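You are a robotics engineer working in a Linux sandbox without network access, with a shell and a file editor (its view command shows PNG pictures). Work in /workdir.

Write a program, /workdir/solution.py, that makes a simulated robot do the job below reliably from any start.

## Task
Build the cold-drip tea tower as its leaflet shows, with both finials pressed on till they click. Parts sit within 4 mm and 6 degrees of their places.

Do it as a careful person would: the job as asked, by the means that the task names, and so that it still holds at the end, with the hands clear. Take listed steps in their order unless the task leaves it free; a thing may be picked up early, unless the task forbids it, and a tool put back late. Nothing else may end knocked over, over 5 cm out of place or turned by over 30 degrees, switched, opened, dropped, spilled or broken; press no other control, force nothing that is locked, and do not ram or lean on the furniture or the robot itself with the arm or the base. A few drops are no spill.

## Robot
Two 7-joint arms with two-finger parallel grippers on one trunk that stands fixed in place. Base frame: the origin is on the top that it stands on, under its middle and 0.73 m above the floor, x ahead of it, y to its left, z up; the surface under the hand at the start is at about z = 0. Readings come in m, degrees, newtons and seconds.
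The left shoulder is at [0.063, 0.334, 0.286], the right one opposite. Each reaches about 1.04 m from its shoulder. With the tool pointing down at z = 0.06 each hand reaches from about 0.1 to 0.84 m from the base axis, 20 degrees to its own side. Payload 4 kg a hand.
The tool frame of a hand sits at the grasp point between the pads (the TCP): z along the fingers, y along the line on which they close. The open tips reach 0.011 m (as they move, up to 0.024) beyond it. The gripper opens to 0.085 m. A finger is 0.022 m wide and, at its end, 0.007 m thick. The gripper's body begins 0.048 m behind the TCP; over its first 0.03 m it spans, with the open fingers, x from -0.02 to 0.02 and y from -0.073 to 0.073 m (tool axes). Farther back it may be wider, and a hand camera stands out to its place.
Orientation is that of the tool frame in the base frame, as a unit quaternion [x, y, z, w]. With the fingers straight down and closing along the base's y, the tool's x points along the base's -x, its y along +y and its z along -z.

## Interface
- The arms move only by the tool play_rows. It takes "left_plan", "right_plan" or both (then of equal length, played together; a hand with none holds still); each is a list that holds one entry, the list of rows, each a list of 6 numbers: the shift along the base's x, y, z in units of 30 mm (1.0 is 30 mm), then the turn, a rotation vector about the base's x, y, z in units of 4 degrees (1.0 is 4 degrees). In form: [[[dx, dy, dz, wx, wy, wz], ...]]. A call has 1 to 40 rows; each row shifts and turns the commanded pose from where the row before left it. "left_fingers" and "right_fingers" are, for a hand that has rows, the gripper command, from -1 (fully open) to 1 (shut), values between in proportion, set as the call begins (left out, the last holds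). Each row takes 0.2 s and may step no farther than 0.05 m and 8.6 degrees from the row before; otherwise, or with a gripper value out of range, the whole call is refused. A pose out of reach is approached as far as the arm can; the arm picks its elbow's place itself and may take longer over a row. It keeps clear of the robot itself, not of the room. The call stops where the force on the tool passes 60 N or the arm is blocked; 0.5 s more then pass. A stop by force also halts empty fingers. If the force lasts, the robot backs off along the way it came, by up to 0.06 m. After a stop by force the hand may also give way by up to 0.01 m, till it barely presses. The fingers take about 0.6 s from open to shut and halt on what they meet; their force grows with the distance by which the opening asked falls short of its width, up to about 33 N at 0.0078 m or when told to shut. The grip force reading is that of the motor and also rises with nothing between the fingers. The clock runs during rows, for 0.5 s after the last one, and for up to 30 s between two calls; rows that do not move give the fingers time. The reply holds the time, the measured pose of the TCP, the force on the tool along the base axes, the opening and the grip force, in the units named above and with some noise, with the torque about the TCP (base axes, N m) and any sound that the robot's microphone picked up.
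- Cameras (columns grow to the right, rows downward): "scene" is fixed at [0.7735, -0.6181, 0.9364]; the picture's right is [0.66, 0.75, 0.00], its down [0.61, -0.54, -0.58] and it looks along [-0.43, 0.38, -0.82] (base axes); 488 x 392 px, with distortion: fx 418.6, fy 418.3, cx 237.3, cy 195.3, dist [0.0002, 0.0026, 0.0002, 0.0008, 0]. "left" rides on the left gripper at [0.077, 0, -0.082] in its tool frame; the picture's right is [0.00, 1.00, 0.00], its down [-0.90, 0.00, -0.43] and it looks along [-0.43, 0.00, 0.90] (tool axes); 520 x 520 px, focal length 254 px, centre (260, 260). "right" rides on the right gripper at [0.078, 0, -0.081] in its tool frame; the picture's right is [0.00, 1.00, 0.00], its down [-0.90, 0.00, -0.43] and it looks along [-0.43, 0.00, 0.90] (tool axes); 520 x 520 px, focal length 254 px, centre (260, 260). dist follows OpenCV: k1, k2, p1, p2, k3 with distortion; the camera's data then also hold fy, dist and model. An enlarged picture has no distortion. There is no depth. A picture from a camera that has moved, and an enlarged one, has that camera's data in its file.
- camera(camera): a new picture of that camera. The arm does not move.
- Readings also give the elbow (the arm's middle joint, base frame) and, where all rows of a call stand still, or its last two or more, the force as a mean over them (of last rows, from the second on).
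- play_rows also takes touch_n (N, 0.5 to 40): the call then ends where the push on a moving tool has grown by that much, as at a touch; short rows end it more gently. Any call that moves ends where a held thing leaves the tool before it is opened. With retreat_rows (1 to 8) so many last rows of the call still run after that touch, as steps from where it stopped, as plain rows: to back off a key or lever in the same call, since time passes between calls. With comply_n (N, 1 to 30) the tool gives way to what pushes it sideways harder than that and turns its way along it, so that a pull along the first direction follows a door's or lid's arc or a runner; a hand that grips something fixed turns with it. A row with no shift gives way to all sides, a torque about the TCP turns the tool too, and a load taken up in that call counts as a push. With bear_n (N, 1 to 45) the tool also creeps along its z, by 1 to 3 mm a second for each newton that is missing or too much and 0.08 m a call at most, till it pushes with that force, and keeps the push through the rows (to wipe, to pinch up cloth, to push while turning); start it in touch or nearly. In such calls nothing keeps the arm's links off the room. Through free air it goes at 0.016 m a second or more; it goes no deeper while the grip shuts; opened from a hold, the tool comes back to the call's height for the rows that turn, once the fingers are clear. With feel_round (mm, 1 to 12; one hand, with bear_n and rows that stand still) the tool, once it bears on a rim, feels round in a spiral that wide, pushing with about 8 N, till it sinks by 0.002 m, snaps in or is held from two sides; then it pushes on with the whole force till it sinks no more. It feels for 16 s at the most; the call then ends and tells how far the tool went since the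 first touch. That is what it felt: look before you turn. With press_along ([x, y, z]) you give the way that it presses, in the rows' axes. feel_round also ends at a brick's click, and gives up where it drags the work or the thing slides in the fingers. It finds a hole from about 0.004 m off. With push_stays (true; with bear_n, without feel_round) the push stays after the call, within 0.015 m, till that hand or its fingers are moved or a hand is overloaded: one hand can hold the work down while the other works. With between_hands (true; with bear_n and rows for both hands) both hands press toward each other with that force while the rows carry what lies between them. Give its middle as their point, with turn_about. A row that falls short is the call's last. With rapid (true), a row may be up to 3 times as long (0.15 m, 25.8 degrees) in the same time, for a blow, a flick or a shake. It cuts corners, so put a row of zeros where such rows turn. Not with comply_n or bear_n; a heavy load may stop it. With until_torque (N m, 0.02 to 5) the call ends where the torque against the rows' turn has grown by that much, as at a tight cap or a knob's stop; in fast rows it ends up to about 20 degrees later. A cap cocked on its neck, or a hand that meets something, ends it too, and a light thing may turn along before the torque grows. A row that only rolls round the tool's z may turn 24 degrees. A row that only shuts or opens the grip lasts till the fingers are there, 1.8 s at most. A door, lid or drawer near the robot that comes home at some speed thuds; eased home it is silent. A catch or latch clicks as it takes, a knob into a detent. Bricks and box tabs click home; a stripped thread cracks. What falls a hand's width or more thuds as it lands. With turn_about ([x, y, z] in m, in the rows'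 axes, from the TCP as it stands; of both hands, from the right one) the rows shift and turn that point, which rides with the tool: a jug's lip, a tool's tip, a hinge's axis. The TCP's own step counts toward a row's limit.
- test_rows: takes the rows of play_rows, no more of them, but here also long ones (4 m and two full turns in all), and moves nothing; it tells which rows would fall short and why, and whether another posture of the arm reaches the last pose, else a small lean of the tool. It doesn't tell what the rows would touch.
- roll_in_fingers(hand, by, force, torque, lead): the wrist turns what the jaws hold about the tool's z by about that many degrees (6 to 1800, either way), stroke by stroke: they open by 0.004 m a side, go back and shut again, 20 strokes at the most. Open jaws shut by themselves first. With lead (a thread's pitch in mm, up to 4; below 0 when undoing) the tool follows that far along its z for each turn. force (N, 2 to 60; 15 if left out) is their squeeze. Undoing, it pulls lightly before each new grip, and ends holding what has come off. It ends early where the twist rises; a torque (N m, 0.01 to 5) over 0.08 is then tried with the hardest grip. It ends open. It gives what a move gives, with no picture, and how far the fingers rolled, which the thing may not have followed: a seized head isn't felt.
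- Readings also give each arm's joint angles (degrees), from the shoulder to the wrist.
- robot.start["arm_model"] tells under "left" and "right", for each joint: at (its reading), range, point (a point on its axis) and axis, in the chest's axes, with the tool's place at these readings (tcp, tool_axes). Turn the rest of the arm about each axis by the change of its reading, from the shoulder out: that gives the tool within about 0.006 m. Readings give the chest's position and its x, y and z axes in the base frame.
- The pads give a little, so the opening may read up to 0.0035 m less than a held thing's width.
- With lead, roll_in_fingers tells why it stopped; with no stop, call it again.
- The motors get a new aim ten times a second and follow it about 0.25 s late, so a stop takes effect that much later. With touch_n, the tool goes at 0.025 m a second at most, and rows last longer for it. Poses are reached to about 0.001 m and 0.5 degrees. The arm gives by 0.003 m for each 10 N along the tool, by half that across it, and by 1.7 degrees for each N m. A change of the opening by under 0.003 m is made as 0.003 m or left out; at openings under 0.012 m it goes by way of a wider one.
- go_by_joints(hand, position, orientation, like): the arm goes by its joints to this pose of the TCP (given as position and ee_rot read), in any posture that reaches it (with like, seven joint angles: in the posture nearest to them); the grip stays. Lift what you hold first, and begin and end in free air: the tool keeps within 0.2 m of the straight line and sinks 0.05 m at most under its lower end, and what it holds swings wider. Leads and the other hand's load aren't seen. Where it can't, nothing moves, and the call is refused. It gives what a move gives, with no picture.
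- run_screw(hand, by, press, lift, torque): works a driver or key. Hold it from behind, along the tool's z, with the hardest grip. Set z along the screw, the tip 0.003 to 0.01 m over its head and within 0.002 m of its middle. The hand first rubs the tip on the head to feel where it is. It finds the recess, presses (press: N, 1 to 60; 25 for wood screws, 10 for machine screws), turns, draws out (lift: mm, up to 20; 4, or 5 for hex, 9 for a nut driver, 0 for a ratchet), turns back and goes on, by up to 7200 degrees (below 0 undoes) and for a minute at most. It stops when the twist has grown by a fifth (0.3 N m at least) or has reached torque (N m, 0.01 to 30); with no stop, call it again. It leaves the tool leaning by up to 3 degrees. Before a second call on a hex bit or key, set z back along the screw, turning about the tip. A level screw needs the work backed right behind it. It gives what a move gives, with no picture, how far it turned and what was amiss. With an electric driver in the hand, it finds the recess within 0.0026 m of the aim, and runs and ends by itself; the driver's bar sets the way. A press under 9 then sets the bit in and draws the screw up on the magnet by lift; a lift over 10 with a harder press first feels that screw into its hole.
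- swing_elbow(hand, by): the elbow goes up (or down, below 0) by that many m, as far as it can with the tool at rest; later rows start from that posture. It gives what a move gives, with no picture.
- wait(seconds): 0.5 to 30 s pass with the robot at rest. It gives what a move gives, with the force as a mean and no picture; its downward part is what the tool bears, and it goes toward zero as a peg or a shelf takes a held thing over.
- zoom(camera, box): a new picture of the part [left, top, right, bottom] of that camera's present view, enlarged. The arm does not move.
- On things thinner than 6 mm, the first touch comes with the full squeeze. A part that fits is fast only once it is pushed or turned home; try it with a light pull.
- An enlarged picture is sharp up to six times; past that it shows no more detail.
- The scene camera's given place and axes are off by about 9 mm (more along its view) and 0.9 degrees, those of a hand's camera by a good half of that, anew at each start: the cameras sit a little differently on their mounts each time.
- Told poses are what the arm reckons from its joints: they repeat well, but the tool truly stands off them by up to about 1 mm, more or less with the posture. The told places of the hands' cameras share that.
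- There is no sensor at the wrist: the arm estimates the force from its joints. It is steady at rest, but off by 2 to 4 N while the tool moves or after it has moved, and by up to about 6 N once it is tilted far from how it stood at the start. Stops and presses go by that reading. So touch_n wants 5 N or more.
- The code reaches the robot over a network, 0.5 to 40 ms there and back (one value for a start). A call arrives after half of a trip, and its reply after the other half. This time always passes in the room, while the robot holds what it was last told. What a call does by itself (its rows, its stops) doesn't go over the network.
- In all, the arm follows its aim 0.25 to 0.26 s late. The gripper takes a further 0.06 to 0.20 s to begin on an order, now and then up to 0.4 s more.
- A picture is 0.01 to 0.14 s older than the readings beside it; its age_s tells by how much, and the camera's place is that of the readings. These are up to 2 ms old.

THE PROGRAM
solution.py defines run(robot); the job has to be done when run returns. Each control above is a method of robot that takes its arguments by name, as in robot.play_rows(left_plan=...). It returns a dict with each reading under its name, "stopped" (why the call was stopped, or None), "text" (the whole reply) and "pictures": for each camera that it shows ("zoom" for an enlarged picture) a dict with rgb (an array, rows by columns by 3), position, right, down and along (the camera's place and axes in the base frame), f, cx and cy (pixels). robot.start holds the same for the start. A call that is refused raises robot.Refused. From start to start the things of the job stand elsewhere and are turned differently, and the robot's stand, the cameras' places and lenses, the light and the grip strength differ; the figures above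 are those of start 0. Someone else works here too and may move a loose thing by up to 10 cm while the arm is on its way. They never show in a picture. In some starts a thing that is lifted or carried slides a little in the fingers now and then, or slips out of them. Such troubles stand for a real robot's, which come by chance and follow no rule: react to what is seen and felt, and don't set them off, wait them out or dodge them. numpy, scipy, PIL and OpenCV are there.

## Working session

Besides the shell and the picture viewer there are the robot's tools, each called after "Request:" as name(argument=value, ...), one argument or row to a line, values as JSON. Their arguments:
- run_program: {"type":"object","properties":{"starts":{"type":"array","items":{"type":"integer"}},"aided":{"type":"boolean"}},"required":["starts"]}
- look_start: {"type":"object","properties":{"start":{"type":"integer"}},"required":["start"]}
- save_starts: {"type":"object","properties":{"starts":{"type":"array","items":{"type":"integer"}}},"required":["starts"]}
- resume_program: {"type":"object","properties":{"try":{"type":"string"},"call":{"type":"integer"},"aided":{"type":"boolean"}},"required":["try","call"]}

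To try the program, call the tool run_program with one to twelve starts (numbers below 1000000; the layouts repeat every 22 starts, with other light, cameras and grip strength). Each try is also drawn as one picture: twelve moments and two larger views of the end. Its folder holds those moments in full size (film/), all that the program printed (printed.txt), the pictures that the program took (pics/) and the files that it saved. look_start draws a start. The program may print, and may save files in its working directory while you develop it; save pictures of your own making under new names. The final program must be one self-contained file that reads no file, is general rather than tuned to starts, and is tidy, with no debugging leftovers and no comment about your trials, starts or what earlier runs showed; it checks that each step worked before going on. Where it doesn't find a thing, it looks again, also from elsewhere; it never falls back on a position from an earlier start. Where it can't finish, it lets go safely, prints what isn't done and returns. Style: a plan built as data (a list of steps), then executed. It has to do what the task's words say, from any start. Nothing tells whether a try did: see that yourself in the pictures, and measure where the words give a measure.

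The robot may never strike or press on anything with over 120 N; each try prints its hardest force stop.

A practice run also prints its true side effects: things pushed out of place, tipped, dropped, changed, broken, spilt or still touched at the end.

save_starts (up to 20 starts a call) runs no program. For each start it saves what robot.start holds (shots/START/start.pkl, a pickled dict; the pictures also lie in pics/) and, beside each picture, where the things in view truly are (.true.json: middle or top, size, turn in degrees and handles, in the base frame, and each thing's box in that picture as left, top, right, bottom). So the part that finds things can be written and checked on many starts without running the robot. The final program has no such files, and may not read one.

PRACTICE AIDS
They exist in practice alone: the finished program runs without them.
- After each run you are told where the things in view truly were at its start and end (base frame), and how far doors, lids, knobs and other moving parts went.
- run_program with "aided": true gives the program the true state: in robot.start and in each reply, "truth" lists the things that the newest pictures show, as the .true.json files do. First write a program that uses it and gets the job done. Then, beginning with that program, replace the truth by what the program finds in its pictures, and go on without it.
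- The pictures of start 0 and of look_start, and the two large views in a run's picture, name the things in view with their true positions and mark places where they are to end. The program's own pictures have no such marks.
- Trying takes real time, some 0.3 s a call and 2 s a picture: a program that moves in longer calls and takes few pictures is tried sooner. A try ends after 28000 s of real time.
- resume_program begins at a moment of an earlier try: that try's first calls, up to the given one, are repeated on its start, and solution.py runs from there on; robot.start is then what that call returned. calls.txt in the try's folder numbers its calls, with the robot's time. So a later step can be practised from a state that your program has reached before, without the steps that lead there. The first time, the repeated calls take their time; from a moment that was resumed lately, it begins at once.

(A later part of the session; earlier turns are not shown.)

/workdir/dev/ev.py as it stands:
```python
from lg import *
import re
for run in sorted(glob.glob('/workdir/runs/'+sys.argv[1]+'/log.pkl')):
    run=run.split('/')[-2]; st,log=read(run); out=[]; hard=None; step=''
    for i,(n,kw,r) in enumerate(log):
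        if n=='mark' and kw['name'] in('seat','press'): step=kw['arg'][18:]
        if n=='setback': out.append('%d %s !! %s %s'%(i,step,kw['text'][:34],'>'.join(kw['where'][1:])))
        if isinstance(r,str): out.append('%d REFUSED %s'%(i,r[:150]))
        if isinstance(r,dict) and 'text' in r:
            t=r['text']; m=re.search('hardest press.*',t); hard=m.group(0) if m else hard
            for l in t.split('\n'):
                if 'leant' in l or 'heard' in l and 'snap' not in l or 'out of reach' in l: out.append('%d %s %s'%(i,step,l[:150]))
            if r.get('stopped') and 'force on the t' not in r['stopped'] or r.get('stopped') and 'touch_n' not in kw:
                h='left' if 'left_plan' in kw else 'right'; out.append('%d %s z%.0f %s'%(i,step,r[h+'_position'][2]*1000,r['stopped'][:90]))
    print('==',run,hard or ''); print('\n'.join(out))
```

View /workdir/dev/a.png

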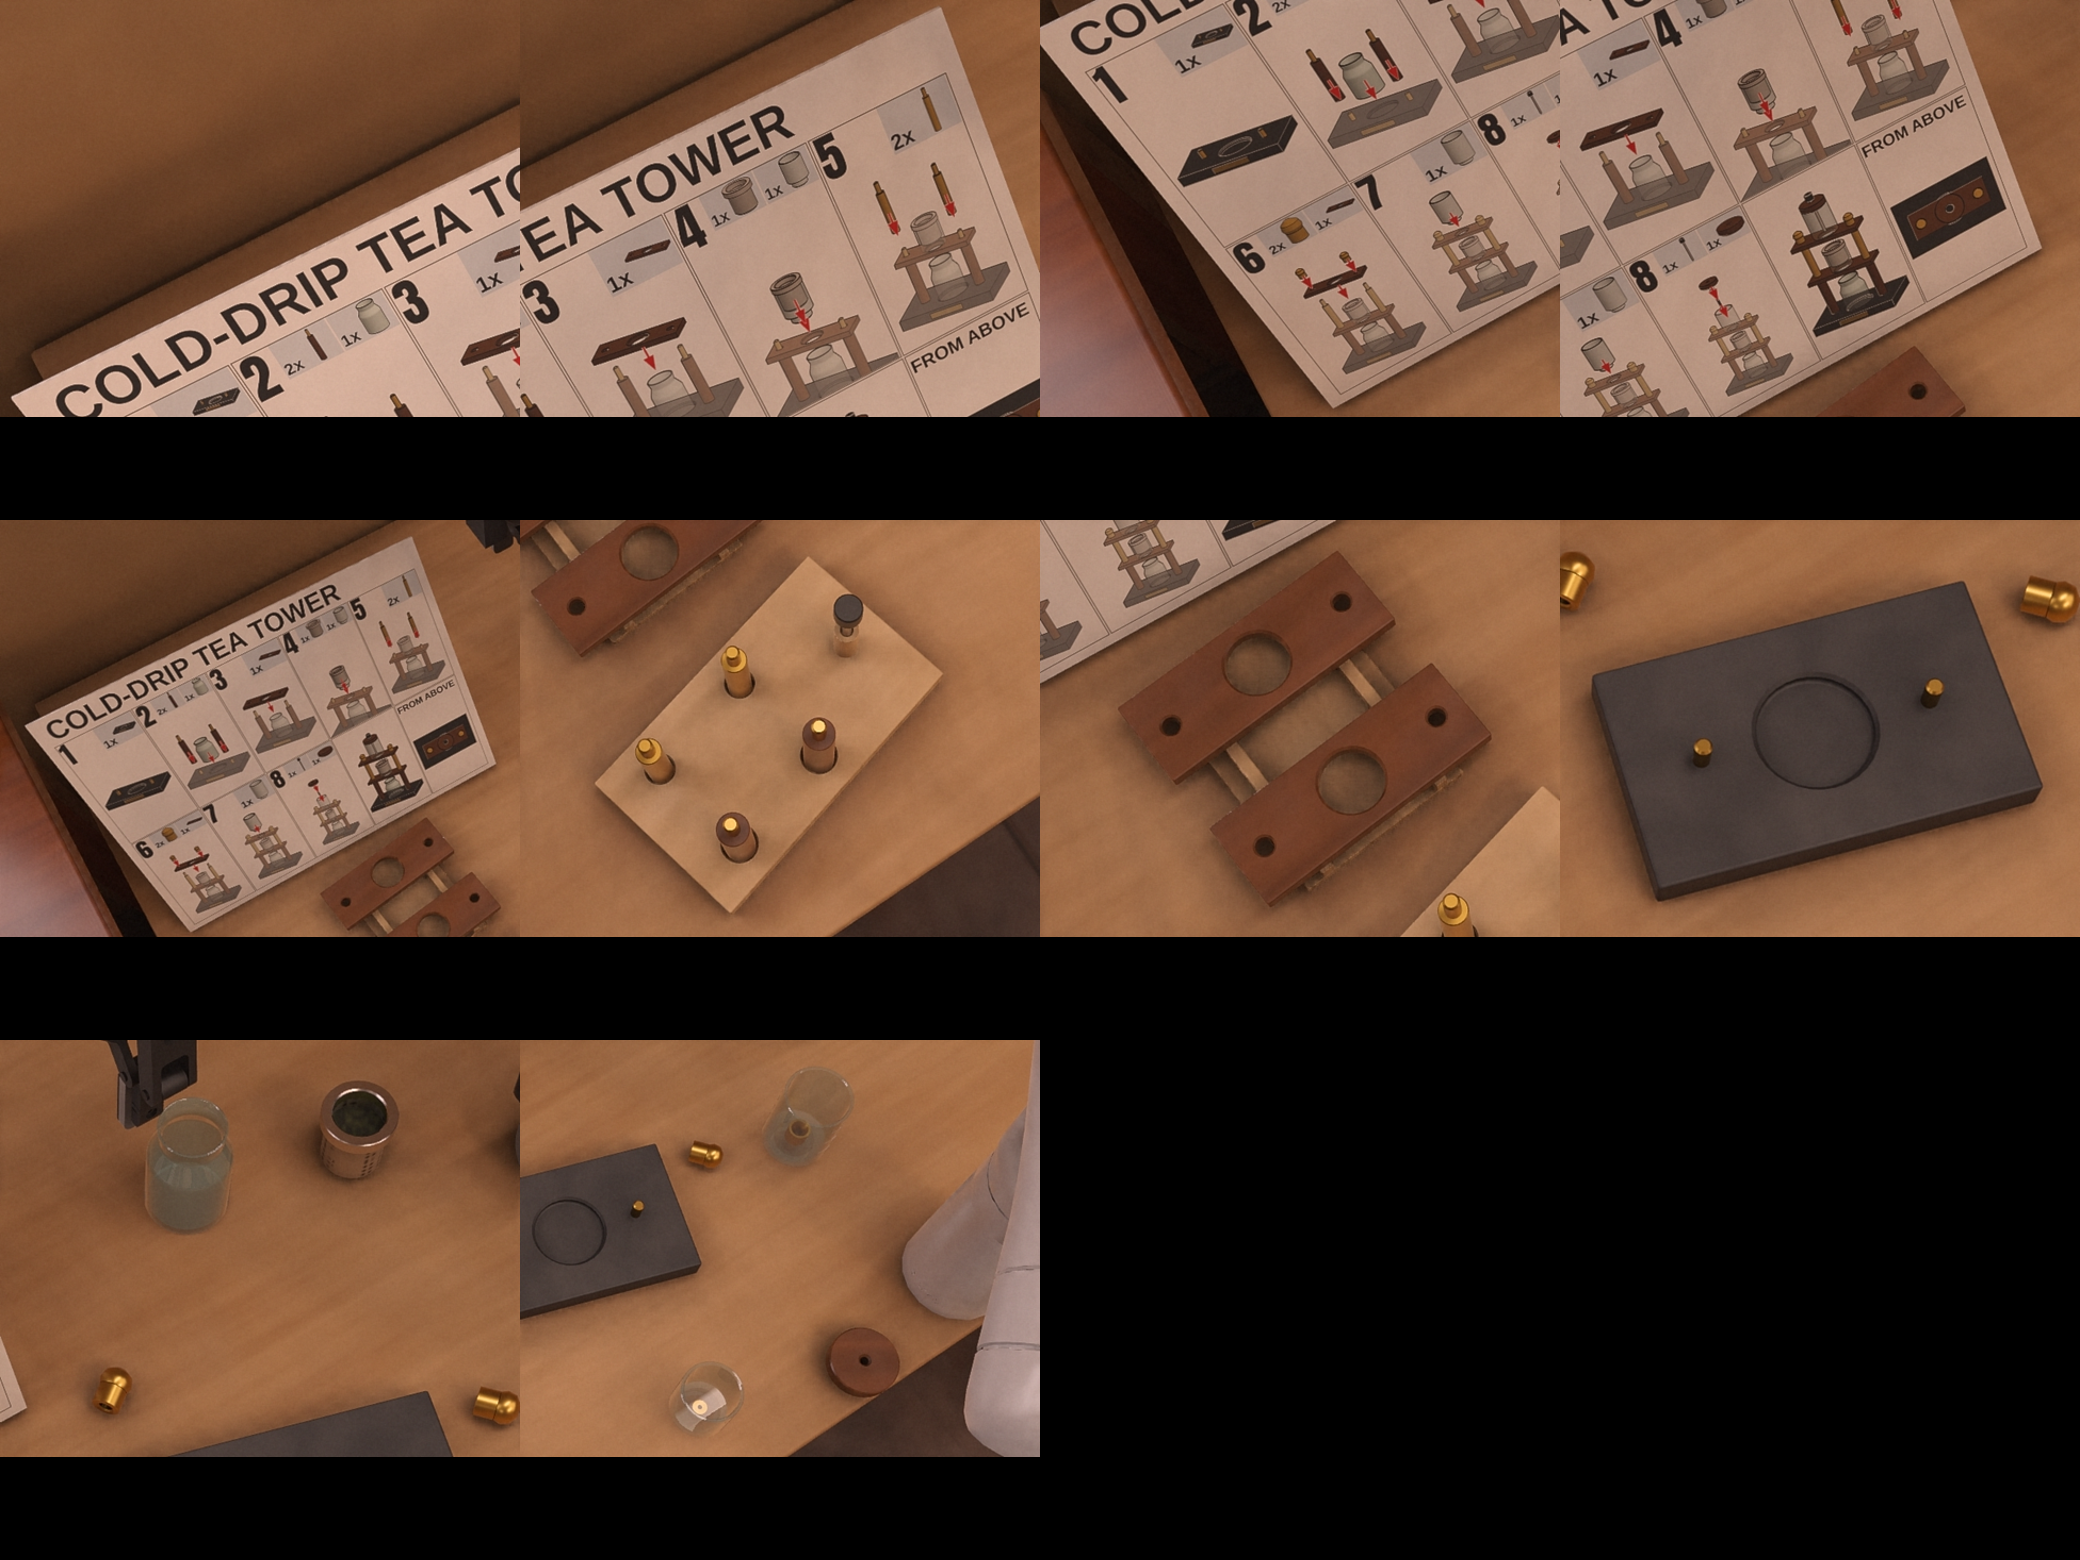

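Request:
run_program(
  starts=[156,157,158,159,160,161,214,215,219,225,233,241],
)

```text
start 156: the program ran to its end; ended at 786 s after 469 calls; force stops 0; side effects: none; picture: runs/034_start156/film.png
truly, at the start (base frame, m): tower base middle [0.32, 0.11, 0.02], turned 180.0 degrees; drip flask middle [0.158, 0.264, 0.04], turned -155.0 degrees; walnut column middle [0.685, 0.266, 0.067], turned 178.0 degrees; brass column middle [0.683, 0.196, 0.059], turned 178.0 degrees; tower shelf middle [0.574, 0.087, 0.021], turned 169.0 degrees; walnut column middle [0.61, 0.268, 0.067], turned 178.0 degrees; brass column middle [0.608, 0.198, 0.059], turned 178.0 degrees; tower shelf middle [0.556, -0.001, 0.021], turned 169.0 degrees; short brew glass middle [0.174, -0.105, 0.032], turned -96.0 degrees; leaf basket middle [0.407, 0.232, 0.024], turned -144.0 degrees; tall water glass middle [0.279, -0.018, 0.044], turned 8.0 degrees; tank lid middle [0.305, 0.253, 0.009], turned 11.0 degrees; drip needle middle [0.544, 0.235, 0.071], turned 178.0 degrees; tower finial middle [0.1, 0.088, 0.011], turned 165.0 degrees; tower finial middle [0.411, 0.313, 0.011], turned -131.0 degrees; column rack middle [0.617, 0.233, 0.033], turned 178.0 degrees
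truly, at the end (base frame, m): tower base middle [0.32, 0.11, 0.02], turned 180.0 degrees; drip flask middle [0.321, 0.111, 0.056], turned -140.0 degrees; walnut column middle [0.38, 0.11, 0.083], turned -135.0 degrees; brass column middle [0.261, 0.11, 0.18], turned -171.0 degrees; tower shelf middle [0.321, 0.109, 0.217], turned -180.0 degrees; walnut column middle [0.26, 0.11, 0.083], turned 134.0 degrees; brass column middle [0.38, 0.11, 0.18], turned -167.0 degrees; tower shelf middle [0.32, 0.11, 0.122], turned -180.0 degrees; short brew glass middle [0.32, 0.11, 0.145], turned -51.0 degrees; leaf basket middle [0.319, 0.109, 0.163], turned -144.0 degrees; tall water glass middle [0.321, 0.109, 0.252], turned 10.0 degrees; tank lid middle [0.321, 0.11, 0.299], turned 4.0 degrees; drip needle middle [0.321, 0.11, 0.277], turned 149.0 degrees; tower finial middle [0.261, 0.11, 0.236], turned -26.0 degrees; tower finial middle [0.38, 0.11, 0.236], turned 64.0 degrees; leaflet middle [0.488, -0.249, 0.133], turned -160.0 degrees
The tower is built.
t 785.8 real 966

start 157: the program ran to its end; ended at 872 s after 496 calls; force stops 0; side effects: none; picture: runs/034_start157/film.png
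truly, at the start (base frame, m): tower base middle [0.309, -0.321, 0.02], turned -135.0 degrees; drip flask middle [0.201, 0.05, 0.04], turned -69.0 degrees; walnut column middle [0.658, -0.264, 0.067], turned 144.0 degrees; brass column middle [0.617, -0.321, 0.059], turned 144.0 degrees; tower shelf middle [0.447, -0.474, 0.021], turned 137.0 degrees; walnut column middle [0.598, -0.22, 0.067], turned 144.0 degrees; brass column middle [0.556, -0.277, 0.059], turned 144.0 degrees; tower shelf middle [0.386, -0.54, 0.021], turned 137.0 degrees; short brew glass middle [0.148, -0.224, 0.032], turned -114.0 degrees; leaf basket middle [0.326, -0.071, 0.024], turned 25.0 degrees; tall water glass middle [0.017, -0.157, 0.044], turned -158.0 degrees; tank lid middle [0.249, -0.14, 0.009], turned 25.0 degrees; drip needle middle [0.524, -0.21, 0.071], turned 144.0 degrees; tower finial middle [0.35, -0.165, 0.011], turned -26.0 degrees; tower finial middle [0.227, -0.054, 0.011], turned 92.0 degrees; shelf rest middle [0.417, -0.507, 0.008], turned 137.0 degrees
truly, at the end (base frame, m): tower base middle [0.309, -0.321, 0.02], turned -135.0 degrees; drip flask middle [0.309, -0.321, 0.056], turned 50.0 degrees; walnut column middle [0.351, -0.279, 0.083], turned 129.0 degrees; brass column middle [0.352, -0.279, 0.18], turned -171.0 degrees; tower shelf middle [0.309, -0.322, 0.217], turned -135.0 degrees; walnut column middle [0.266, -0.363, 0.083], turned 68.0 degrees; brass column middle [0.266, -0.363, 0.18], turned -156.0 degrees; tower shelf middle [0.309, -0.322, 0.122], turned -135.0 degrees; short brew glass middle [0.309, -0.322, 0.145], turned -83.0 degrees; leaf basket middle [0.309, -0.322, 0.163], turned -20.0 degrees; tall water glass middle [0.31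, -0.322, 0.252], turned -68.0 degrees; tank lid middle [0.31, -0.322, 0.299], turned 115.0 degrees; drip needle middle [0.31, -0.322, 0.277], turned 129.0 degrees; tower finial middle [0.266, -0.363, 0.236], turned 10.0 degrees; tower finial middle [0.352, -0.279, 0.236], turned 32.0 degrees; shelf rest middle [0.417, -0.507, 0.008], turned 137.0 degrees
panel 2: seat the flask: no clear path for the left hand
panel 6: seat the finial (second): the finial is not where it was
The tower is built.
t 872.3 real 1040

start 158: the program ran to its end; ended at 852 s after 504 calls; force stops 0; side effects: none; picture: runs/034_start158/film.png
truly, at the start (base frame, m): tower base middle [0.301, -0.134, 0.02], turned -116.0 degrees; drip flask middle [0.149, 0.077, 0.04], turned 0.0 degrees; walnut column middle [0.651, -0.218, 0.067], turned 130.0 degrees; brass column middle [0.597, -0.263, 0.059], turned 130.0 degrees; tower shelf middle [0.47, -0.271, 0.021], turned 122.0 degrees; walnut column middle [0.602, -0.16, 0.067], turned 130.0 degrees; brass column middle [0.549, -0.206, 0.059], turned 130.0 degrees; tower shelf middle [0.394, -0.319, 0.021], turned 122.0 degrees; short brew glass middle [0.184, 0.246, 0.032], turned 38.0 degrees; leaf basket middle [0.286, 0.071, 0.024], turned 75.0 degrees; tall water glass middle [0.114, -0.118, 0.044], turned -144.0 degrees; tank lid middle [0.403, 0.038, 0.009], turned -46.0 degrees; drip needle middle [0.533, -0.133, 0.071], turned 130.0 degrees; tower finial middle [0.51, -0.052, 0.011], turned 60.0 degrees; tower finial middle [0.166, 0.169, 0.011], turned 84.0 degrees; leaflet middle [0.317, -0.553, 0.133], turned 126.0 degrees
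truly, at the end (base frame, m): tower base middle [0.301, -0.134, 0.02], turned -116.0 degrees; drip flask middle [0.302, -0.134, 0.056], turned -41.0 degrees; walnut column middle [0.327, -0.08, 0.083], turned 179.0 degrees; tower shelf middle [0.301, -0.134, 0.122], turned -116.0 degrees; walnut column middle [0.275, -0.188, 0.083], turned -155.0 degrees; brass column middle [0.327, -0.081, 0.18], turned 135.0 degrees; tower shelf middle [0.301, -0.134, 0.217], turned 64.0 degrees; short brew glass middle [0.302, -0.134, 0.145], turned 94.0 degrees; leaf basket middle [0.303, -0.134, 0.163], turned 49.0 degrees; tall water glass middle [0.301, -0.134, 0.252], turned -155.0 degrees; tank lid middle [0.301, -0.135, 0.299], turned -57.0 degrees; drip needle middle [0.301, -0.134, 0.277], turned 120.0 degrees; tower finial middle [0.327, -0.081, 0.236], turned 54.0 degrees; tower finial middle [0.276, -0.188, 0.236], turned -15.0 degrees; leaflet middle [0.317, -0.553, 0.133], turned 126.0 degrees
panel 2: seat the walnut column (first): the walnut column has slipped down in the fingers
The tower is built.
t 851.7 real 1023

start 159: the program ran to its end; ended at 990 s after 524 calls; force stops 0; side effects: none; picture: runs/034_start159/film.png
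truly, at the start (base frame, m): tower base middle [0.3, 0.144, 0.02], turned 178.0 degrees; drip flask middle [0.027, 0.101, 0.04], turned -12.0 degrees; walnut column middle [0.667, 0.261, 0.067], turned 163.0 degrees; brass column middle [0.647, 0.194, 0.059], turned 163.0 degrees; tower shelf middle [0.591, 0.095, 0.021], turned 169.0 degrees; walnut column middle [0.595, 0.282, 0.067], turned 163.0 degrees; brass column middle [0.575, 0.215, 0.059], turned 163.0 degrees; tower shelf middle [0.574, 0.007, 0.021], turned 169.0 degrees; short brew glass middle [0.065, -0.127, 0.032], turned 50.0 degrees; leaf basket middle [0.172, -0.053, 0.024], turned 57.0 degrees; tall water glass middle [0.262, -0.011, 0.044], turned -169.0 degrees; tank lid middle [-0.055, 0.201, 0.009], turned 118.0 degrees; drip needle middle [0.523, 0.268, 0.071], turned 163.0 degrees; tower finial middle [0.17, 0.247, 0.011], turned 26.0 degrees; tower finial middle [0.31, 0.266, 0.011], turned -82.0 degrees; leaflet middle [0.536, -0.206, 0.133], turned -170.0 degrees
truly, at the end (base frame, m): tower base middle [0.3, 0.144, 0.02], turned 178.0 degrees; drip flask middle [0.3, 0.144, 0.056], turned -12.0 degrees; walnut column middle [0.24, 0.145, 0.083], turned 85.0 degrees; tower shelf middle [0.3, 0.144, 0.217], turned 179.0 degrees; walnut column middle [0.36, 0.142, 0.083], turned 147.0 degrees; brass column middle [0.24, 0.145, 0.18], turned 176.0 degrees; tower shelf middle [0.301, 0.144, 0.122], turned 179.0 degrees; short brew glass middle [0.301, 0.144, 0.145], turned 48.0 degrees; leaf basket middle [0.3, 0.144, 0.163], turned 130.0 degrees; tall water glass middle [0.299, 0.144, 0.252], turned -137.0 degrees; tank lid middle [0.3, 0.143, 0.299], turned 6.0 degrees; drip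 needle middle [0.3, 0.144, 0.277], turned 176.0 degrees; tower finial middle [0.24, 0.145, 0.236], turned -47.0 degrees; tower finial middle [0.361, 0.142, 0.236], turned -71.0 degrees; leaflet middle [0.536, -0.206, 0.133], turned -170.0 degrees
panel 6: seat the finial (first): the finial is not where it was
panel 6: seat the finial (second): no clear path for the right hand
panel 6: seat the finial (second): no clear path for the right hand
panel 6: seat the finial (second): no clear path for the left hand
The tower is built.
t 989.7 real 1162

start 160: the program ran to its end; ended at 874 s after 508 calls; force stops 0; side effects: none; picture: runs/034_start160/film.png
truly, at the start (base frame, m): tower base middle [0.35, 0.115, 0.02], turned -175.0 degrees; drip flask middle [0.109, 0.008, 0.04], turned -106.0 degrees; walnut column middle [0.644, 0.307, 0.067], turned 172.0 degrees; brass column middle [0.634, 0.238, 0.059], turned 172.0 degrees; tower shelf middle [0.56, 0.15, 0.021], turned -169.0 degrees; walnut column middle [0.57, 0.318, 0.067], turned 172.0 degrees; brass column middle [0.559, 0.248, 0.059], turned 172.0 degrees; tower shelf middle [0.577, 0.062, 0.021], turned -169.0 degrees; short brew glass middle [0.195, -0.002, 0.032], turned 37.0 degrees; leaf basket middle [0.105, 0.142, 0.024], turned 172.0 degrees; tall water glass middle [0.295, -0.041, 0.044], turned -67.0 degrees; tank lid middle [0.111, -0.172, 0.009], turned -114.0 degrees; drip needle middle [0.5, 0.293, 0.071], turned 172.0 degrees; tower finial middle [0.355, 0.305, 0.011], turned -97.0 degrees; tower finial middle [0.184, 0.268, 0.011], turned -12.0 degrees; leaflet middle [0.452, -0.273, 0.133], turned -172.0 degrees
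truly, at the end (base frame, m): tower base middle [0.35, 0.115, 0.02], turned -175.0 degrees; drip flask middle [0.351, 0.115, 0.056], turned -76.0 degrees; walnut column middle [0.41, 0.12, 0.083], turned 132.0 degrees; brass column middle [0.291, 0.11, 0.18], turned -169.0 degrees; tower shelf middle [0.35, 0.115, 0.217], turned -175.0 degrees; walnut column middle [0.291, 0.11, 0.083], turned 162.0 degrees; brass column middle [0.41, 0.12, 0.18], turned -168.0 degrees; tower shelf middle [0.351, 0.115, 0.122], turned -175.0 degrees; short brew glass middle [0.351, 0.116, 0.145], turned 87.0 degrees; leaf basket middle [0.351, 0.116, 0.163], turned 176.0 degrees; tall water glass middle [0.35, 0.115, 0.252], turned -48.0 degrees; tank lid middle [0.349, 0.114, 0.299], turned -106.0 degrees; drip needle middle [0.349, 0.114, 0.277], turned 132.0 degrees; tower finial middle [0.291, 0.11, 0.236], turned 67.0 degrees; tower finial middle [0.41, 0.12, 0.236], turned -57.0 degrees; leaflet middle [0.452, -0.273, 0.133], turned -172.0 degrees
panel 6: seat the finial (second): no clear path for the right hand
panel 8: seat the lid: the lid is not where it was
The tower is built.
t 873.8 real 1053

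start 161: the program ran to its end; ended at 821 s after 486 calls; force stops 0; side effects: none; picture: runs/034_start161/film.png
truly, at the start (base frame, m): tower base middle [0.426, -0.153, 0.02], turned 39.0 degrees; drip flask middle [0.177, -0.195, 0.04], turned -33.0 degrees; walnut column middle [0.659, -0.352, 0.067], turned 126.0 degrees; brass column middle [0.602, -0.394, 0.059], turned 126.0 degrees; tower shelf middle [0.503, -0.423, 0.021], turned 149.0 degrees; walnut column middle [0.615, -0.292, 0.067], turned 126.0 degrees; brass column middle [0.558, -0.333, 0.059], turned 126.0 degrees; tower shelf middle [0.456, -0.5, 0.021], turned 149.0 degrees; short brew glass middle [0.249, 0.097, 0.032], turned 34.0 degrees; leaf basket middle [0.222, -0.065, 0.024], turned 169.0 degrees; tall water glass middle [0.291, -0.001, 0.044], turned 6.0 degrees; tank lid middle [0.258, -0.243, 0.009], turned 45.0 degrees; drip needle middle [0.548, -0.26, 0.071], turned 126.0 degrees; tower finial middle [0.114, -0.028, 0.011], turned -143.0 degrees; tower finial middle [0.152, 0.109, 0.011], turned 46.0 degrees; leaflet middle [0.295, -0.594, 0.133], turned 131.0 degrees
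truly, at the end (base frame, m): tower base middle [0.426, -0.153, 0.02], turned 39.0 degrees; drip flask middle [0.427, -0.153, 0.056], turned -69.0 degrees; walnut column middle [0.473, -0.115, 0.083], turned 165.0 degrees; brass column middle [0.379, -0.191, 0.18], turned -179.0 degrees; tower shelf middle [0.426, -0.152, 0.217], turned -141.0 degrees; walnut column middle [0.38, -0.191, 0.083], turned -165.0 degrees; brass column middle [0.473, -0.115, 0.18], turned -150.0 degrees; tower shelf middle [0.425, -0.152, 0.122], turned -141.0 degrees; short brew glass middle [0.425, -0.152, 0.145], turned 13.0 degrees; leaf basket middle [0.426, -0.152, 0.163], turned 118.0 degrees; tall water glass middle [0.425, -0.152, 0.252], turned 15.0 degrees; tank lid middle [0.426, -0.152, 0.299], turned 70.0 degrees; drip needle middle [0.426, -0.152, 0.277], turned 135.0 degrees; tower finial middle [0.379, -0.19, 0.236], turned -83.0 degrees; tower finial middle [0.473, -0.115, 0.236], turned -66.0 degrees; leaflet middle [0.295, -0.594, 0.133], turned 131.0 degrees
The tower is built.
t 821.5 real 1004

start 214: the program ran to its end; ended at 849 s after 498 calls; force stops 0; side effects: none; picture: runs/034_start214/film.png
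truly, at the start (base frame, m): tower base middle [0.265, -0.288, 0.02], turned -141.0 degrees; drip flask middle [0.129, 0.123, 0.04], turned -80.0 degrees; walnut column middle [0.679, -0.325, 0.067], turned 122.0 degrees; brass column middle [0.619, -0.362, 0.059], turned 122.0 degrees; tower shelf middle [0.489, -0.353, 0.021], turned 130.0 degrees; walnut column middle [0.639, -0.261, 0.067], turned 122.0 degrees; brass column middle [0.579, -0.299, 0.059], turned 122.0 degrees; tower shelf middle [0.42, -0.411, 0.021], turned 130.0 degrees; short brew glass middle [0.412, -0.144, 0.032], turned -33.0 degrees; leaf basket middle [0.275, -0.067, 0.024], turned 35.0 degrees; tall water glass middle [0.149, -0.204, 0.044], turned -93.0 degrees; tank lid middle [0.398, -0.034, 0.009], turned 173.0 degrees; drip needle middle [0.574, -0.225, 0.071], turned 122.0 degrees; tower finial middle [0.212, -0.03, 0.011], turned -76.0 degrees; tower finial middle [0.057, -0.063, 0.011], turned 35.0 degrees; leaflet middle [0.265, -0.622, 0.133], turned 136.0 degrees
truly, at the end (base frame, m): tower base middle [0.265, -0.288, 0.02], turned -141.0 degrees; drip flask middle [0.266, -0.288, 0.056], turned -117.0 degrees; walnut column middle [0.312, -0.251, 0.083], turned 101.0 degrees; brass column middle [0.312, -0.251, 0.18], turned 160.0 degrees; tower shelf middle [0.265, -0.287, 0.122], turned -141.0 degrees; walnut column middle [0.218, -0.325, 0.083], turned -139.0 degrees; tower shelf middle [0.266, -0.288, 0.217], turned -141.0 degrees; short brew glass middle [0.264, -0.287, 0.145], turned -54.0 degrees; leaf basket middle [0.265, -0.286, 0.163], turned -1.0 degrees; tall water glass middle [0.265, -0.289, 0.252], turned -69.0 degrees; tank lid middle [0.265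, -0.289, 0.299], turned 136.0 degrees; drip needle middle [0.265, -0.289, 0.277], turned 116.0 degrees; tower finial middle [0.218, -0.325, 0.236], turned -79.0 degrees; tower finial middle [0.312, -0.251, 0.236], turned -55.0 degrees; leaflet middle [0.265, -0.622, 0.133], turned 136.0 degrees
panel 2: seat the walnut column (first): the walnut column is not where it was
The tower is built.
t 848.8 real 1017

start 215: the program ran to its end; ended at 945 s after 543 calls; force stops 0; side effects: none; picture: runs/034_start215/film.png
truly, at the start (base frame, m): tower base middle [0.333, 0.097, 0.02], turned 179.0 degrees; drip flask middle [0.315, -0.065, 0.04], turned 112.0 degrees; walnut column middle [0.651, 0.237, 0.067], turned 177.0 degrees; brass column middle [0.647, 0.167, 0.059], turned 177.0 degrees; tower shelf middle [0.604, 0.065, 0.021], turned -158.0 degrees; walnut column middle [0.576, 0.241, 0.067], turned 177.0 degrees; brass column middle [0.572, 0.171, 0.059], turned 177.0 degrees; tower shelf middle [0.637, -0.019, 0.021], turned -158.0 degrees; short brew glass middle [0.172, 0.097, 0.032], turned 113.0 degrees; leaf basket middle [0.238, 0.229, 0.024], turned -172.0 degrees; tall water glass middle [0.111, -0.003, 0.044], turned 67.0 degrees; tank lid middle [0.109, 0.211, 0.009], turned -100.0 degrees; drip needle middle [0.509, 0.21, 0.071], turned 177.0 degrees; tower finial middle [0.107, 0.102, 0.011], turned -120.0 degrees; leaflet middle [0.425, -0.289, 0.133], turned 171.0 degrees; shelf rest middle [0.62, 0.023, 0.008], turned -158.0 degrees
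truly, at the end (base frame, m): tower base middle [0.333, 0.097, 0.02], turned 179.0 degrees; drip flask middle [0.334, 0.097, 0.056], turned 111.0 degrees; walnut column middle [0.393, 0.095, 0.083], turned -139.0 degrees; brass column middle [0.393, 0.095, 0.18], turned -169.0 degrees; tower shelf middle [0.333, 0.097, 0.217], turned 179.0 degrees; walnut column middle [0.273, 0.097, 0.083], turned 131.0 degrees; brass column middle [0.273, 0.097, 0.18], turned -171.0 degrees; tower shelf middle [0.334, 0.097, 0.122], turned 179.0 degrees; short brew glass middle [0.334, 0.098, 0.145], turned 7.0 degrees; leaf basket middle [0.333, 0.098, 0.163], turned -179.0 degrees; tall water glass middle [0.332, 0.097, 0.252], turned 66.0 degrees; tank lid middle [0.331, 0.098, 0.299], turned -101.0 degrees; drip needle middle [0.332, 0.098, 0.277], turned 146.0 degrees; tower finial middle [0.393, 0.095, 0.236], turned -12.0 degrees; tower finial middle [0.273, 0.097, 0.236], turned -21.0 degrees; leaflet middle [0.425, -0.29, 0.133], turned 172.0 degrees
panel 6: seat the finial (first): the finial is not where it was
panel 6: seat the finial (second): no clear path for the right hand
panel 6: seat the finial (second): no clear path for the right hand
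The tower is built.
t 945.2 real 1094

start 219: the program ran to its end; ended at 955 s after 522 calls; force stops 0; side effects: none; picture: runs/034_start219/film.png
truly, at the start (base frame, m): tower base middle [0.302, 0.25, 0.02], turned -95.0 degrees; drip flask middle [0.139, 0.251, 0.04], turned 73.0 degrees; walnut column middle [0.651, 0.316, 0.067], turned -153.0 degrees; brass column middle [0.683, 0.253, 0.059], turned -153.0 degrees; tower shelf middle [0.625, 0.097, 0.021], turned -174.0 degrees; walnut column middle [0.585, 0.281, 0.067], turned -153.0 degrees; brass column middle [0.617, 0.219, 0.059], turned -153.0 degrees; tower shelf middle [0.635, 0.008, 0.021], turned -174.0 degrees; short brew glass middle [0.099, 0.056, 0.032], turned -67.0 degrees; leaf basket middle [0.279, -0.044, 0.024], turned -105.0 degrees; tall water glass middle [0.166, 0.155, 0.044], turned 44.0 degrees; tank lid middle [0.376, -0.024, 0.009], turned 156.0 degrees; drip needle middle [0.543, 0.22, 0.071], turned -153.0 degrees; tower finial middle [0.429, 0.267, 0.011], turned 74.0 degrees; column rack middle [0.607, 0.254, 0.033], turned -153.0 degrees; leaflet middle [0.581, -0.234, 0.133], turned 171.0 degrees
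truly, at the end (base frame, m): tower base middle [0.302, 0.25, 0.02], turned -95.0 degrees; drip flask middle [0.302, 0.25, 0.056], turned 68.0 degrees; walnut column middle [0.296, 0.191, 0.083], turned 68.0 degrees; tower shelf middle [0.302, 0.25, 0.217], turned -95.0 degrees; tower shelf middle [0.301, 0.251, 0.122], turned -95.0 degrees; leaf basket middle [0.302, 0.25, 0.163], turned -36.0 degrees; tall water glass middle [0.302, 0.251, 0.252], turned 38.0 degrees; tank lid middle [0.301, 0.251, 0.299], turned 135.0 degrees; drip needle middle [0.301, 0.251, 0.277], turned -128.0 degrees; tower finial middle [0.297, 0.191, 0.236], turned -98.0 degrees; tower finial middle [0.308, 0.31, 0.236], turned 169.0 degrees; leaflet middle [0.581, -0.234, 0.133], turned 171.0 degrees
panel 6: seat the finial (second): the finial is not where it was
panel 6: seat the finial (second): no clear path for the left hand
The tower is built.
t 954.6 real 1106

start 225: the program ran to its end; ended at 925 s after 495 calls; force stops 0; side effects: none; picture: runs/034_start225/film.png
truly, at the start (base frame, m): tower base middle [0.3, 0.143, 0.02], turned 178.0 degrees; drip flask middle [0.027, 0.101, 0.04], turned -12.0 degrees; walnut column middle [0.667, 0.26, 0.067], turned 163.0 degrees; brass column middle [0.647, 0.194, 0.059], turned 163.0 degrees; tower shelf middle [0.591, 0.095, 0.021], turned 169.0 degrees; walnut column middle [0.595, 0.282, 0.067], turned 163.0 degrees; brass column middle [0.575, 0.215, 0.059], turned 163.0 degrees; tower shelf middle [0.574, 0.007, 0.021], turned 169.0 degrees; short brew glass middle [0.065, -0.127, 0.032], turned 50.0 degrees; leaf basket middle [0.172, -0.053, 0.024], turned 57.0 degrees; tall water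 glass middle [0.262, -0.011, 0.044], turned -169.0 degrees; tank lid middle [-0.055, 0.201, 0.009], turned 118.0 degrees; drip needle middle [0.523, 0.268, 0.071], turned 163.0 degrees; tower finial middle [0.17, 0.247, 0.011], turned 26.0 degrees; tower finial middle [0.31, 0.266, 0.011], turned -82.0 degrees; leaflet middle [0.535, -0.206, 0.133], turned -170.0 degrees
truly, at the end (base frame, m): tower base middle [0.3, 0.143, 0.02], turned 178.0 degrees; drip flask middle [0.301, 0.143, 0.056], turned 178.0 degrees; walnut column middle [0.241, 0.145, 0.083], turned 86.0 degrees; brass column middle [0.36, 0.141, 0.18], turned 176.0 degrees; tower shelf middle [0.301, 0.143, 0.217], turned 178.0 degrees; walnut column middle [0.36, 0.142, 0.083], turned 146.0 degrees; brass column middle [0.241, 0.145, 0.18], turned 176.0 degrees; tower shelf middle [0.301, 0.144, 0.122], turned 178.0 degrees; short brew glass middle [0.301, 0.144, 0.145], turned 48.0 degrees; leaf basket middle [0.301, 0.144, 0.163], turned 130.0 degrees; tall water glass middle [0.301, 0.143, 0.252], turned -141.0 degrees; tank lid middle [0.3, 0.142, 0.299], turned 11.0 degrees; drip needle middle [0.3, 0.142, 0.277], turned 176.0 degrees; tower finial middle [0.241, 0.145, 0.236], turned -21.0 degrees; tower finial middle [0.36, 0.141, 0.236], turned -105.0 degrees; leaflet middle [0.535, -0.206, 0.133], turned -170.0 degrees
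panel 2: seat the flask: the flask is not where it was
panel 6: seat the finial (second): no clear path for the right hand
panel 6: seat the finial (second): no clear path for the right hand
The tower is built.
t 925.5 real 1148

start 233: the program ran to its end; ended at 1283 s after 668 calls; force stops 0; side effects: none; picture: runs/034_start233/film.png
truly, at the start (base frame, m): tower base middle [0.38, 0.069, 0.02], turned 6.0 degrees; drip flask middle [0.318, 0.255, 0.04], turned 170.0 degrees; walnut column middle [0.618, 0.29, 0.067], turned 172.0 degrees; brass column middle [0.608, 0.221, 0.059], turned 172.0 degrees; tower shelf middle [0.587, 0.082, 0.021], turned -171.0 degrees; walnut column middle [0.544, 0.301, 0.067], turned 172.0 degrees; brass column middle [0.534, 0.232, 0.059], turned 172.0 degrees; tower shelf middle [0.602, -0.007, 0.021], turned -171.0 degrees; short brew glass middle [-0.069, 0.118, 0.032], turned -124.0 degrees; leaf basket middle [0.213, 0.116, 0.024], turned 175.0 degrees; tall water glass middle [0.231, -0.102, 0.044], turned -77.0 degrees; tank lid middle [0.142, 0.199, 0.009], turned 157.0 degrees; drip needle middle [0.475, 0.276, 0.071], turned 172.0 degrees; tower finial middle [0.152, 0.323, 0.011], turned -164.0 degrees; tower finial middle [0.388, 0.319, 0.011], turned 97.0 degrees; leaflet middle [0.59, -0.191, 0.133], turned -179.0 degrees
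truly, at the end (base frame, m): tower base middle [0.38, 0.069, 0.02], turned 6.0 degrees; drip flask middle [0.38, 0.069, 0.056], turned 160.0 degrees; walnut column middle [0.44, 0.075, 0.083], turned 141.0 degrees; brass column middle [0.321, 0.064, 0.18], turned -168.0 degrees; tower shelf middle [0.38, 0.07, 0.217], turned -174.0 degrees; walnut column middle [0.321, 0.064, 0.083], turned 160.0 degrees; brass column middle [0.44, 0.076, 0.18], turned -132.0 degrees; tower shelf middle [0.381, 0.07, 0.122], turned -174.0 degrees; short brew glass middle [0.381, 0.071, 0.145], turned -147.0 degrees; leaf basket middle [0.381, 0.071, 0.163], turned -179.0 degrees; tall water glass middle [0.231, -0.102, 0.044], turned -77.0 degrees; tank lid middle [0.142, 0.199, 0.009], turned 157.0 degrees; drip needle middle [0.475, 0.276, 0.071], turned 172.0 degrees; tower finial middle [0.39, 0.146, 0.011], turned -65.0 degrees; tower finial middle [0.321, 0.064, 0.236], turned 46.0 degrees; leaflet middle [0.59, -0.191, 0.133], turned -179.0 degrees
panel 5: seat the brass column (second): the drip needle is not where it was
panel 6: seat the finial (first): the finial is not where it was
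panel 6: seat the finial (first): the finial is not where it was
panel 6: seat the finial (first): no clear path for the right hand
panel 6: seat the finial (first): no clear path for the right hand
panel 6: seat the finial (first): the finial is not where it was
panel 6: seat the finial (second): the finial cannot be reached
panel 6: seat the finial (second): the finial cannot be reached
panel 6: seat the finial (second): the finial cannot be reached
panel 6: seat the finial (second): the finial cannot be reached
panel 6: seat the finial (second): the finial cannot be reached
panel 6: seat the finial (second): the finial cannot be reached
panel 6: seat the finial (second): the finial cannot be reached
panel 6: seat the finial (second): the finial cannot be reached
panel 6: seat the finial (second): the finial cannot be reached
panel 6: seat the finial (second): the finial cannot be reached
panel 6: seat the finial (second): the finial cannot be reached
panel 6: seat the finial (second): the finial cannot be reached
panel 6: seat the finial (second): the finial cannot be reached
panel 6: seat the finial (second): the finial cannot be reached
panel 6: seat the finial (second): the finial cannot be reached
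panel 6: seat the finial (second): the finial cannot be reached
Not done: panel 6: seat the finial (second); panel 6: press the finial (second); panel 7: seat the water glass; panel 8: seat the lid; panel 8: seat the drip needle
t 1282.8 real 1388

start 241: the program ran to its end; ended at 962 s after 523 calls; force stops 0; side effects: none; picture: runs/034_start241/film.png
truly, at the start (base frame, m): tower base middle [0.302, 0.25, 0.02], turned -95.0 degrees; drip flask middle [0.138, 0.251, 0.04], turned 73.0 degrees; walnut column middle [0.651, 0.316, 0.067], turned -153.0 degrees; brass column middle [0.683, 0.254, 0.059], turned -153.0 degrees; tower shelf middle [0.625, 0.098, 0.021], turned -174.0 degrees; walnut column middle [0.584, 0.281, 0.067], turned -153.0 degrees; brass column middle [0.617, 0.219, 0.059], turned -153.0 degrees; tower shelf middle [0.635, 0.008, 0.021], turned -174.0 degrees; short brew glass middle [0.099, 0.056, 0.032], turned -67.0 degrees; leaf basket middle [0.279, -0.044, 0.024], turned -105.0 degrees; tall water glass middle [0.166, 0.155, 0.044], turned 44.0 degrees; tank lid middle [0.376, -0.024, 0.009], turned 156.0 degrees; drip needle middle [0.543, 0.22, 0.071], turned -153.0 degrees; tower finial middle [0.429, 0.267, 0.011], turned 74.0 degrees; shelf rest middle [0.63, 0.053, 0.008], turned -174.0 degrees; leaflet middle [0.581, -0.234, 0.133], turned 171.0 degrees
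truly, at the end (base frame, m): tower base middle [0.302, 0.25, 0.02], turned -95.0 degrees; drip flask middle [0.302, 0.249, 0.056], turned 68.0 degrees; walnut column middle [0.296, 0.191, 0.083], turned 67.0 degrees; tower shelf middle [0.302, 0.249, 0.217], turned -96.0 degrees; tower shelf middle [0.302, 0.25, 0.122], turned -96.0 degrees; short brew glass middle [0.302, 0.251, 0.145], turned -178.0 degrees; leaf basket middle [0.301, 0.25, 0.163], turned -21.0 degrees; tall water glass middle [0.302, 0.249, 0.252], turned 38.0 degrees; tank lid middle [0.303, 0.249, 0.299], turned 136.0 degrees; drip needle middle [0.303, 0.249, 0.277], turned -128.0 degrees; tower finial middle [0.296, 0.19, 0.236], turned -179.0 degrees; tower finial middle [0.308, 0.31, 0.236], turned 98.0 degrees; leaflet middle [0.581, -0.234, 0.133], turned 171.0 degrees
panel 6: seat the finial (first): the finial is not where it was
panel 6: seat the finial (second): no clear path for the left hand
panel 6: seat the finial (second): the finial cannot be reached
The tower is built.
t 961.6 real 1163
```

```bash
cd /workdir/dev; python3 ev.py '034*' 2>&1 | cut -c1-190 | uniq -f1 | head -80; cat lg.py | head -40; cat rec.py | head -80
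```

```text
== 034_start156 

== 034_start157 
139 flask !! no clear path for the left hand <genexpr>>offer>line_up>go>refuse
141 flask left hand out of reach, approached as far as the arm can: row 6 (row 6: joint 4 at its end (1 is at the shoulder); short by 0.006 m and 0.0 degrees)
929 finial (second) z126 stopped in row 18 (left hand): the held thing left the tool; the commanded pose is now the
931 finial (second) !! the finial is not where it was fetch>shift>put_down>go>arrive>check_hold
== 034_start158 
200 walnut column (first) !! the walnut column has slipped down fetch>pick>rise>slide>arrive>check_hold
== 034_start159 
766 finial (first) !! the finial is not where it was fetch>pick>take_hold>sight
900 finial (second) !! no clear path for the right hand fetch>shift>pick>take_hold>overlook>go>refuse
1113 finial (second) !! no clear path for the left hand fetch>pick>take_hold>slide>check_links>refuse
== 034_start160 
937 finial (second) !! no clear path for the right hand fetch>shift>pick>take_hold>slide>check_links>refuse
1189 lid !! the lid is not where it was fetch>pick>take_hold>sight
== 034_start161 

== 034_start214 
177 walnut column (first) !! the walnut column is not where it  fetch>pick>take_hold>sight
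== 034_start215 
775 finial (first) z223 stopped in row 8 (right hand): the held thing left the tool; the commanded pose is now the
777 finial (first) !! the finial is not where it was <genexpr>>offer>line_up>overlook>go>arrive>check_hold
1018 finial (second) !! no clear path for the right hand fetch>shift>put_down>lower>check_links>refuse
1085 finial (second) the right upper arm leant on something, up to 13 N
1086 finial (second) the right upper arm leant on something, up to 12 N
1087 finial (second) !! no clear path for the right hand fetch>shift>put_down>lower>arrive>refuse
1089 finial (second) the right upper arm leant on something, up to 11 N
== 034_start219 
991 finial (second) z90 stopped in row 6 (left hand): the held thing left the tool; the commanded pose is now the 
993 finial (second) !! the finial is not where it was fetch>shift>put_down>go>arrive>check_hold
1047 finial (second) !! no clear path for the left hand fetch>shift>pick>take_hold>slide>check_links>refuse
== 034_start225 
120 flask !! the flask is not where it was fetch>pick>take_hold>sight
904 finial (second) !! no clear path for the right hand fetch>shift>pick>take_hold>overlook>go>refuse
== 034_start233 
555 brass column (second) !! the drip needle is not where it wa fetch>pick>take_hold>check_neighbours>sight
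753 finial (first) heard: thud
753 finial (first) z139 stopped in row 37 (right hand): the held thing left the tool; the commanded pose is now th
755 finial (first) !! the finial is not where it was fetch>shift>put_down>go>arrive>check_hold
815 finial (first) !! the finial is not where it was fetch>shift>pick>take_hold>sight
986 finial (first) !! no clear path for the right hand fetch>shift>put_down>lower>check_links>refuse
1124 finial (first) z56 stopped in row 11 (right hand): the held thing left the tool; the commanded pose is now th
1126 finial (first) !! the finial is not where it was fetch>shift>put_down>lower>arrive>check_hold
1357 finial (second) !! the finial cannot be reached fetch>shift
== 034_start241 
710 finial (first) !! the finial is not where it was fetch>shift>pick>take_hold>sight
946 finial (second) !! no clear path for the left hand fetch>shift>pick>take_hold>slide>check_links>refuse
955 finial (second) !! the finial cannot be reached fetch>shift
from ov import *
KINDS={k.name:k for k in [BASE,FLASK,WALNUT,SHELF,BREW,BASKET,BRASS,FINIAL,WATER,LID,NEEDLE,RACK,REST,LEAFLET]}
def read(run):
    return pickle.load(open(glob.glob(f'/workdir/runs/{run}/log.pkl')[0],'rb'))
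class Log:
    def __init__(s,run):
        s.run=run; s.st,s.log=read(run); s.arms={h:Arm(h,s.st) for h in ('left','right')}
    def state(s,i):
        """arms as after entry i"""
        for n,kw,r in s.log[i::-1]:
            if isinstance(r,dict) and 'left_position' in r:
                for a in s.arms.values(): a.held=None; a.read(r)
                return r
    def bench(s,i):
        s.state(i); b=Bench(list(s.arms.values()))
        for n,kw,r in s.log[i::-1]:
            if n=='mark':
                b.edge=kw['edge']; b.leaflet=None if kw['leaflet'] is None else Thing(LEAFLET,kw['leaflet'])
                th=[Thing(KINDS[k],f) for k,f in kw['things']]; b.base=th[0] if th else None; b.loose=th[1:]
                for h,m in kw['mounts'].items(): s.arms[h].mount=m
                break
        return b
    def view(s,n):
        name,kw,r=s.log[n]; s.state(n); a=s.arms[kw['camera']]; info=s.log[n+1][1]; a.mount=info["mount"]; a.datum=info.get("datum",a.datum); a.camera=info.get("camera",a.camera)
        v=View(decode(r['pictures']['zoom' if name=='zoom' else kw['camera']]),a); v.n=n; v.truth=r.get('truth',[]); v.zoom=name=='zoom'
        v.held=info['held'] and Thing(KINDS[info['held'][0]],info['held'][1]); v.load=v.held.blocks() if v.held else []
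        return v
    def show(s,a=0,b=None):
        for i,(n,kw,r) in list(enumerate(s.log))[a:b]:
            if n=='view': continue
            if n=='mark': print(i,'##',kw['name'],kw['arg'])
            elif n=='setback': print(i,'!!',kw)
            elif n=='fit':
                d=np.linalg.inv(kw['before'][0])@kw['after'][0]
                print(i,'   fit',kw['who'],kw['kinds'][0],len(kw['kinds']),'q %.2f'%kw['q'],(kw['after'][0]-kw['before'][0])[:3,3].round(1),vec(d)[3:].round(1))
            elif isinstance(r,str): print(i,n,'REFUSED',r[:200])
            elif n in('camera','zoom'): print(i,n,kw['camera'],kw.get('box',''))
            else:
                h=kw.get('hand') or ('left' if 'left_plan' in kw else 'right'); s.state(i); A=s.arms[h]
                opt={k:v for k,v in kw.items() if not k.endswith('plan') and k not in('position','orientation','like','hand')}

import pickle as _pk, time as _tm
class _Rec:
    def __init__(s,robot): s._r=robot; s.start=robot.start; s.Refused=robot.Refused; s.log=[]; s.n=0; s.t0=_tm.time()
    def __getattr__(s,name):
        def f(**kw):
            try: r=getattr(s._r,name)(**kw)
            except s.Refused as e:
                s.log.append((name,kw,str(e))); raise
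            q=dict(r); q['pictures']={k:{**p,'rgb':cv2.imencode('.png',np.ascontiguousarray(p['rgb']))[1]} for k,p in r.get('pictures',{}).items()}
            s.log.append((name,kw,q)); return r
        return f
    def save(s): _pk.dump((s.start,s.log),open('log.pkl','wb'))
```

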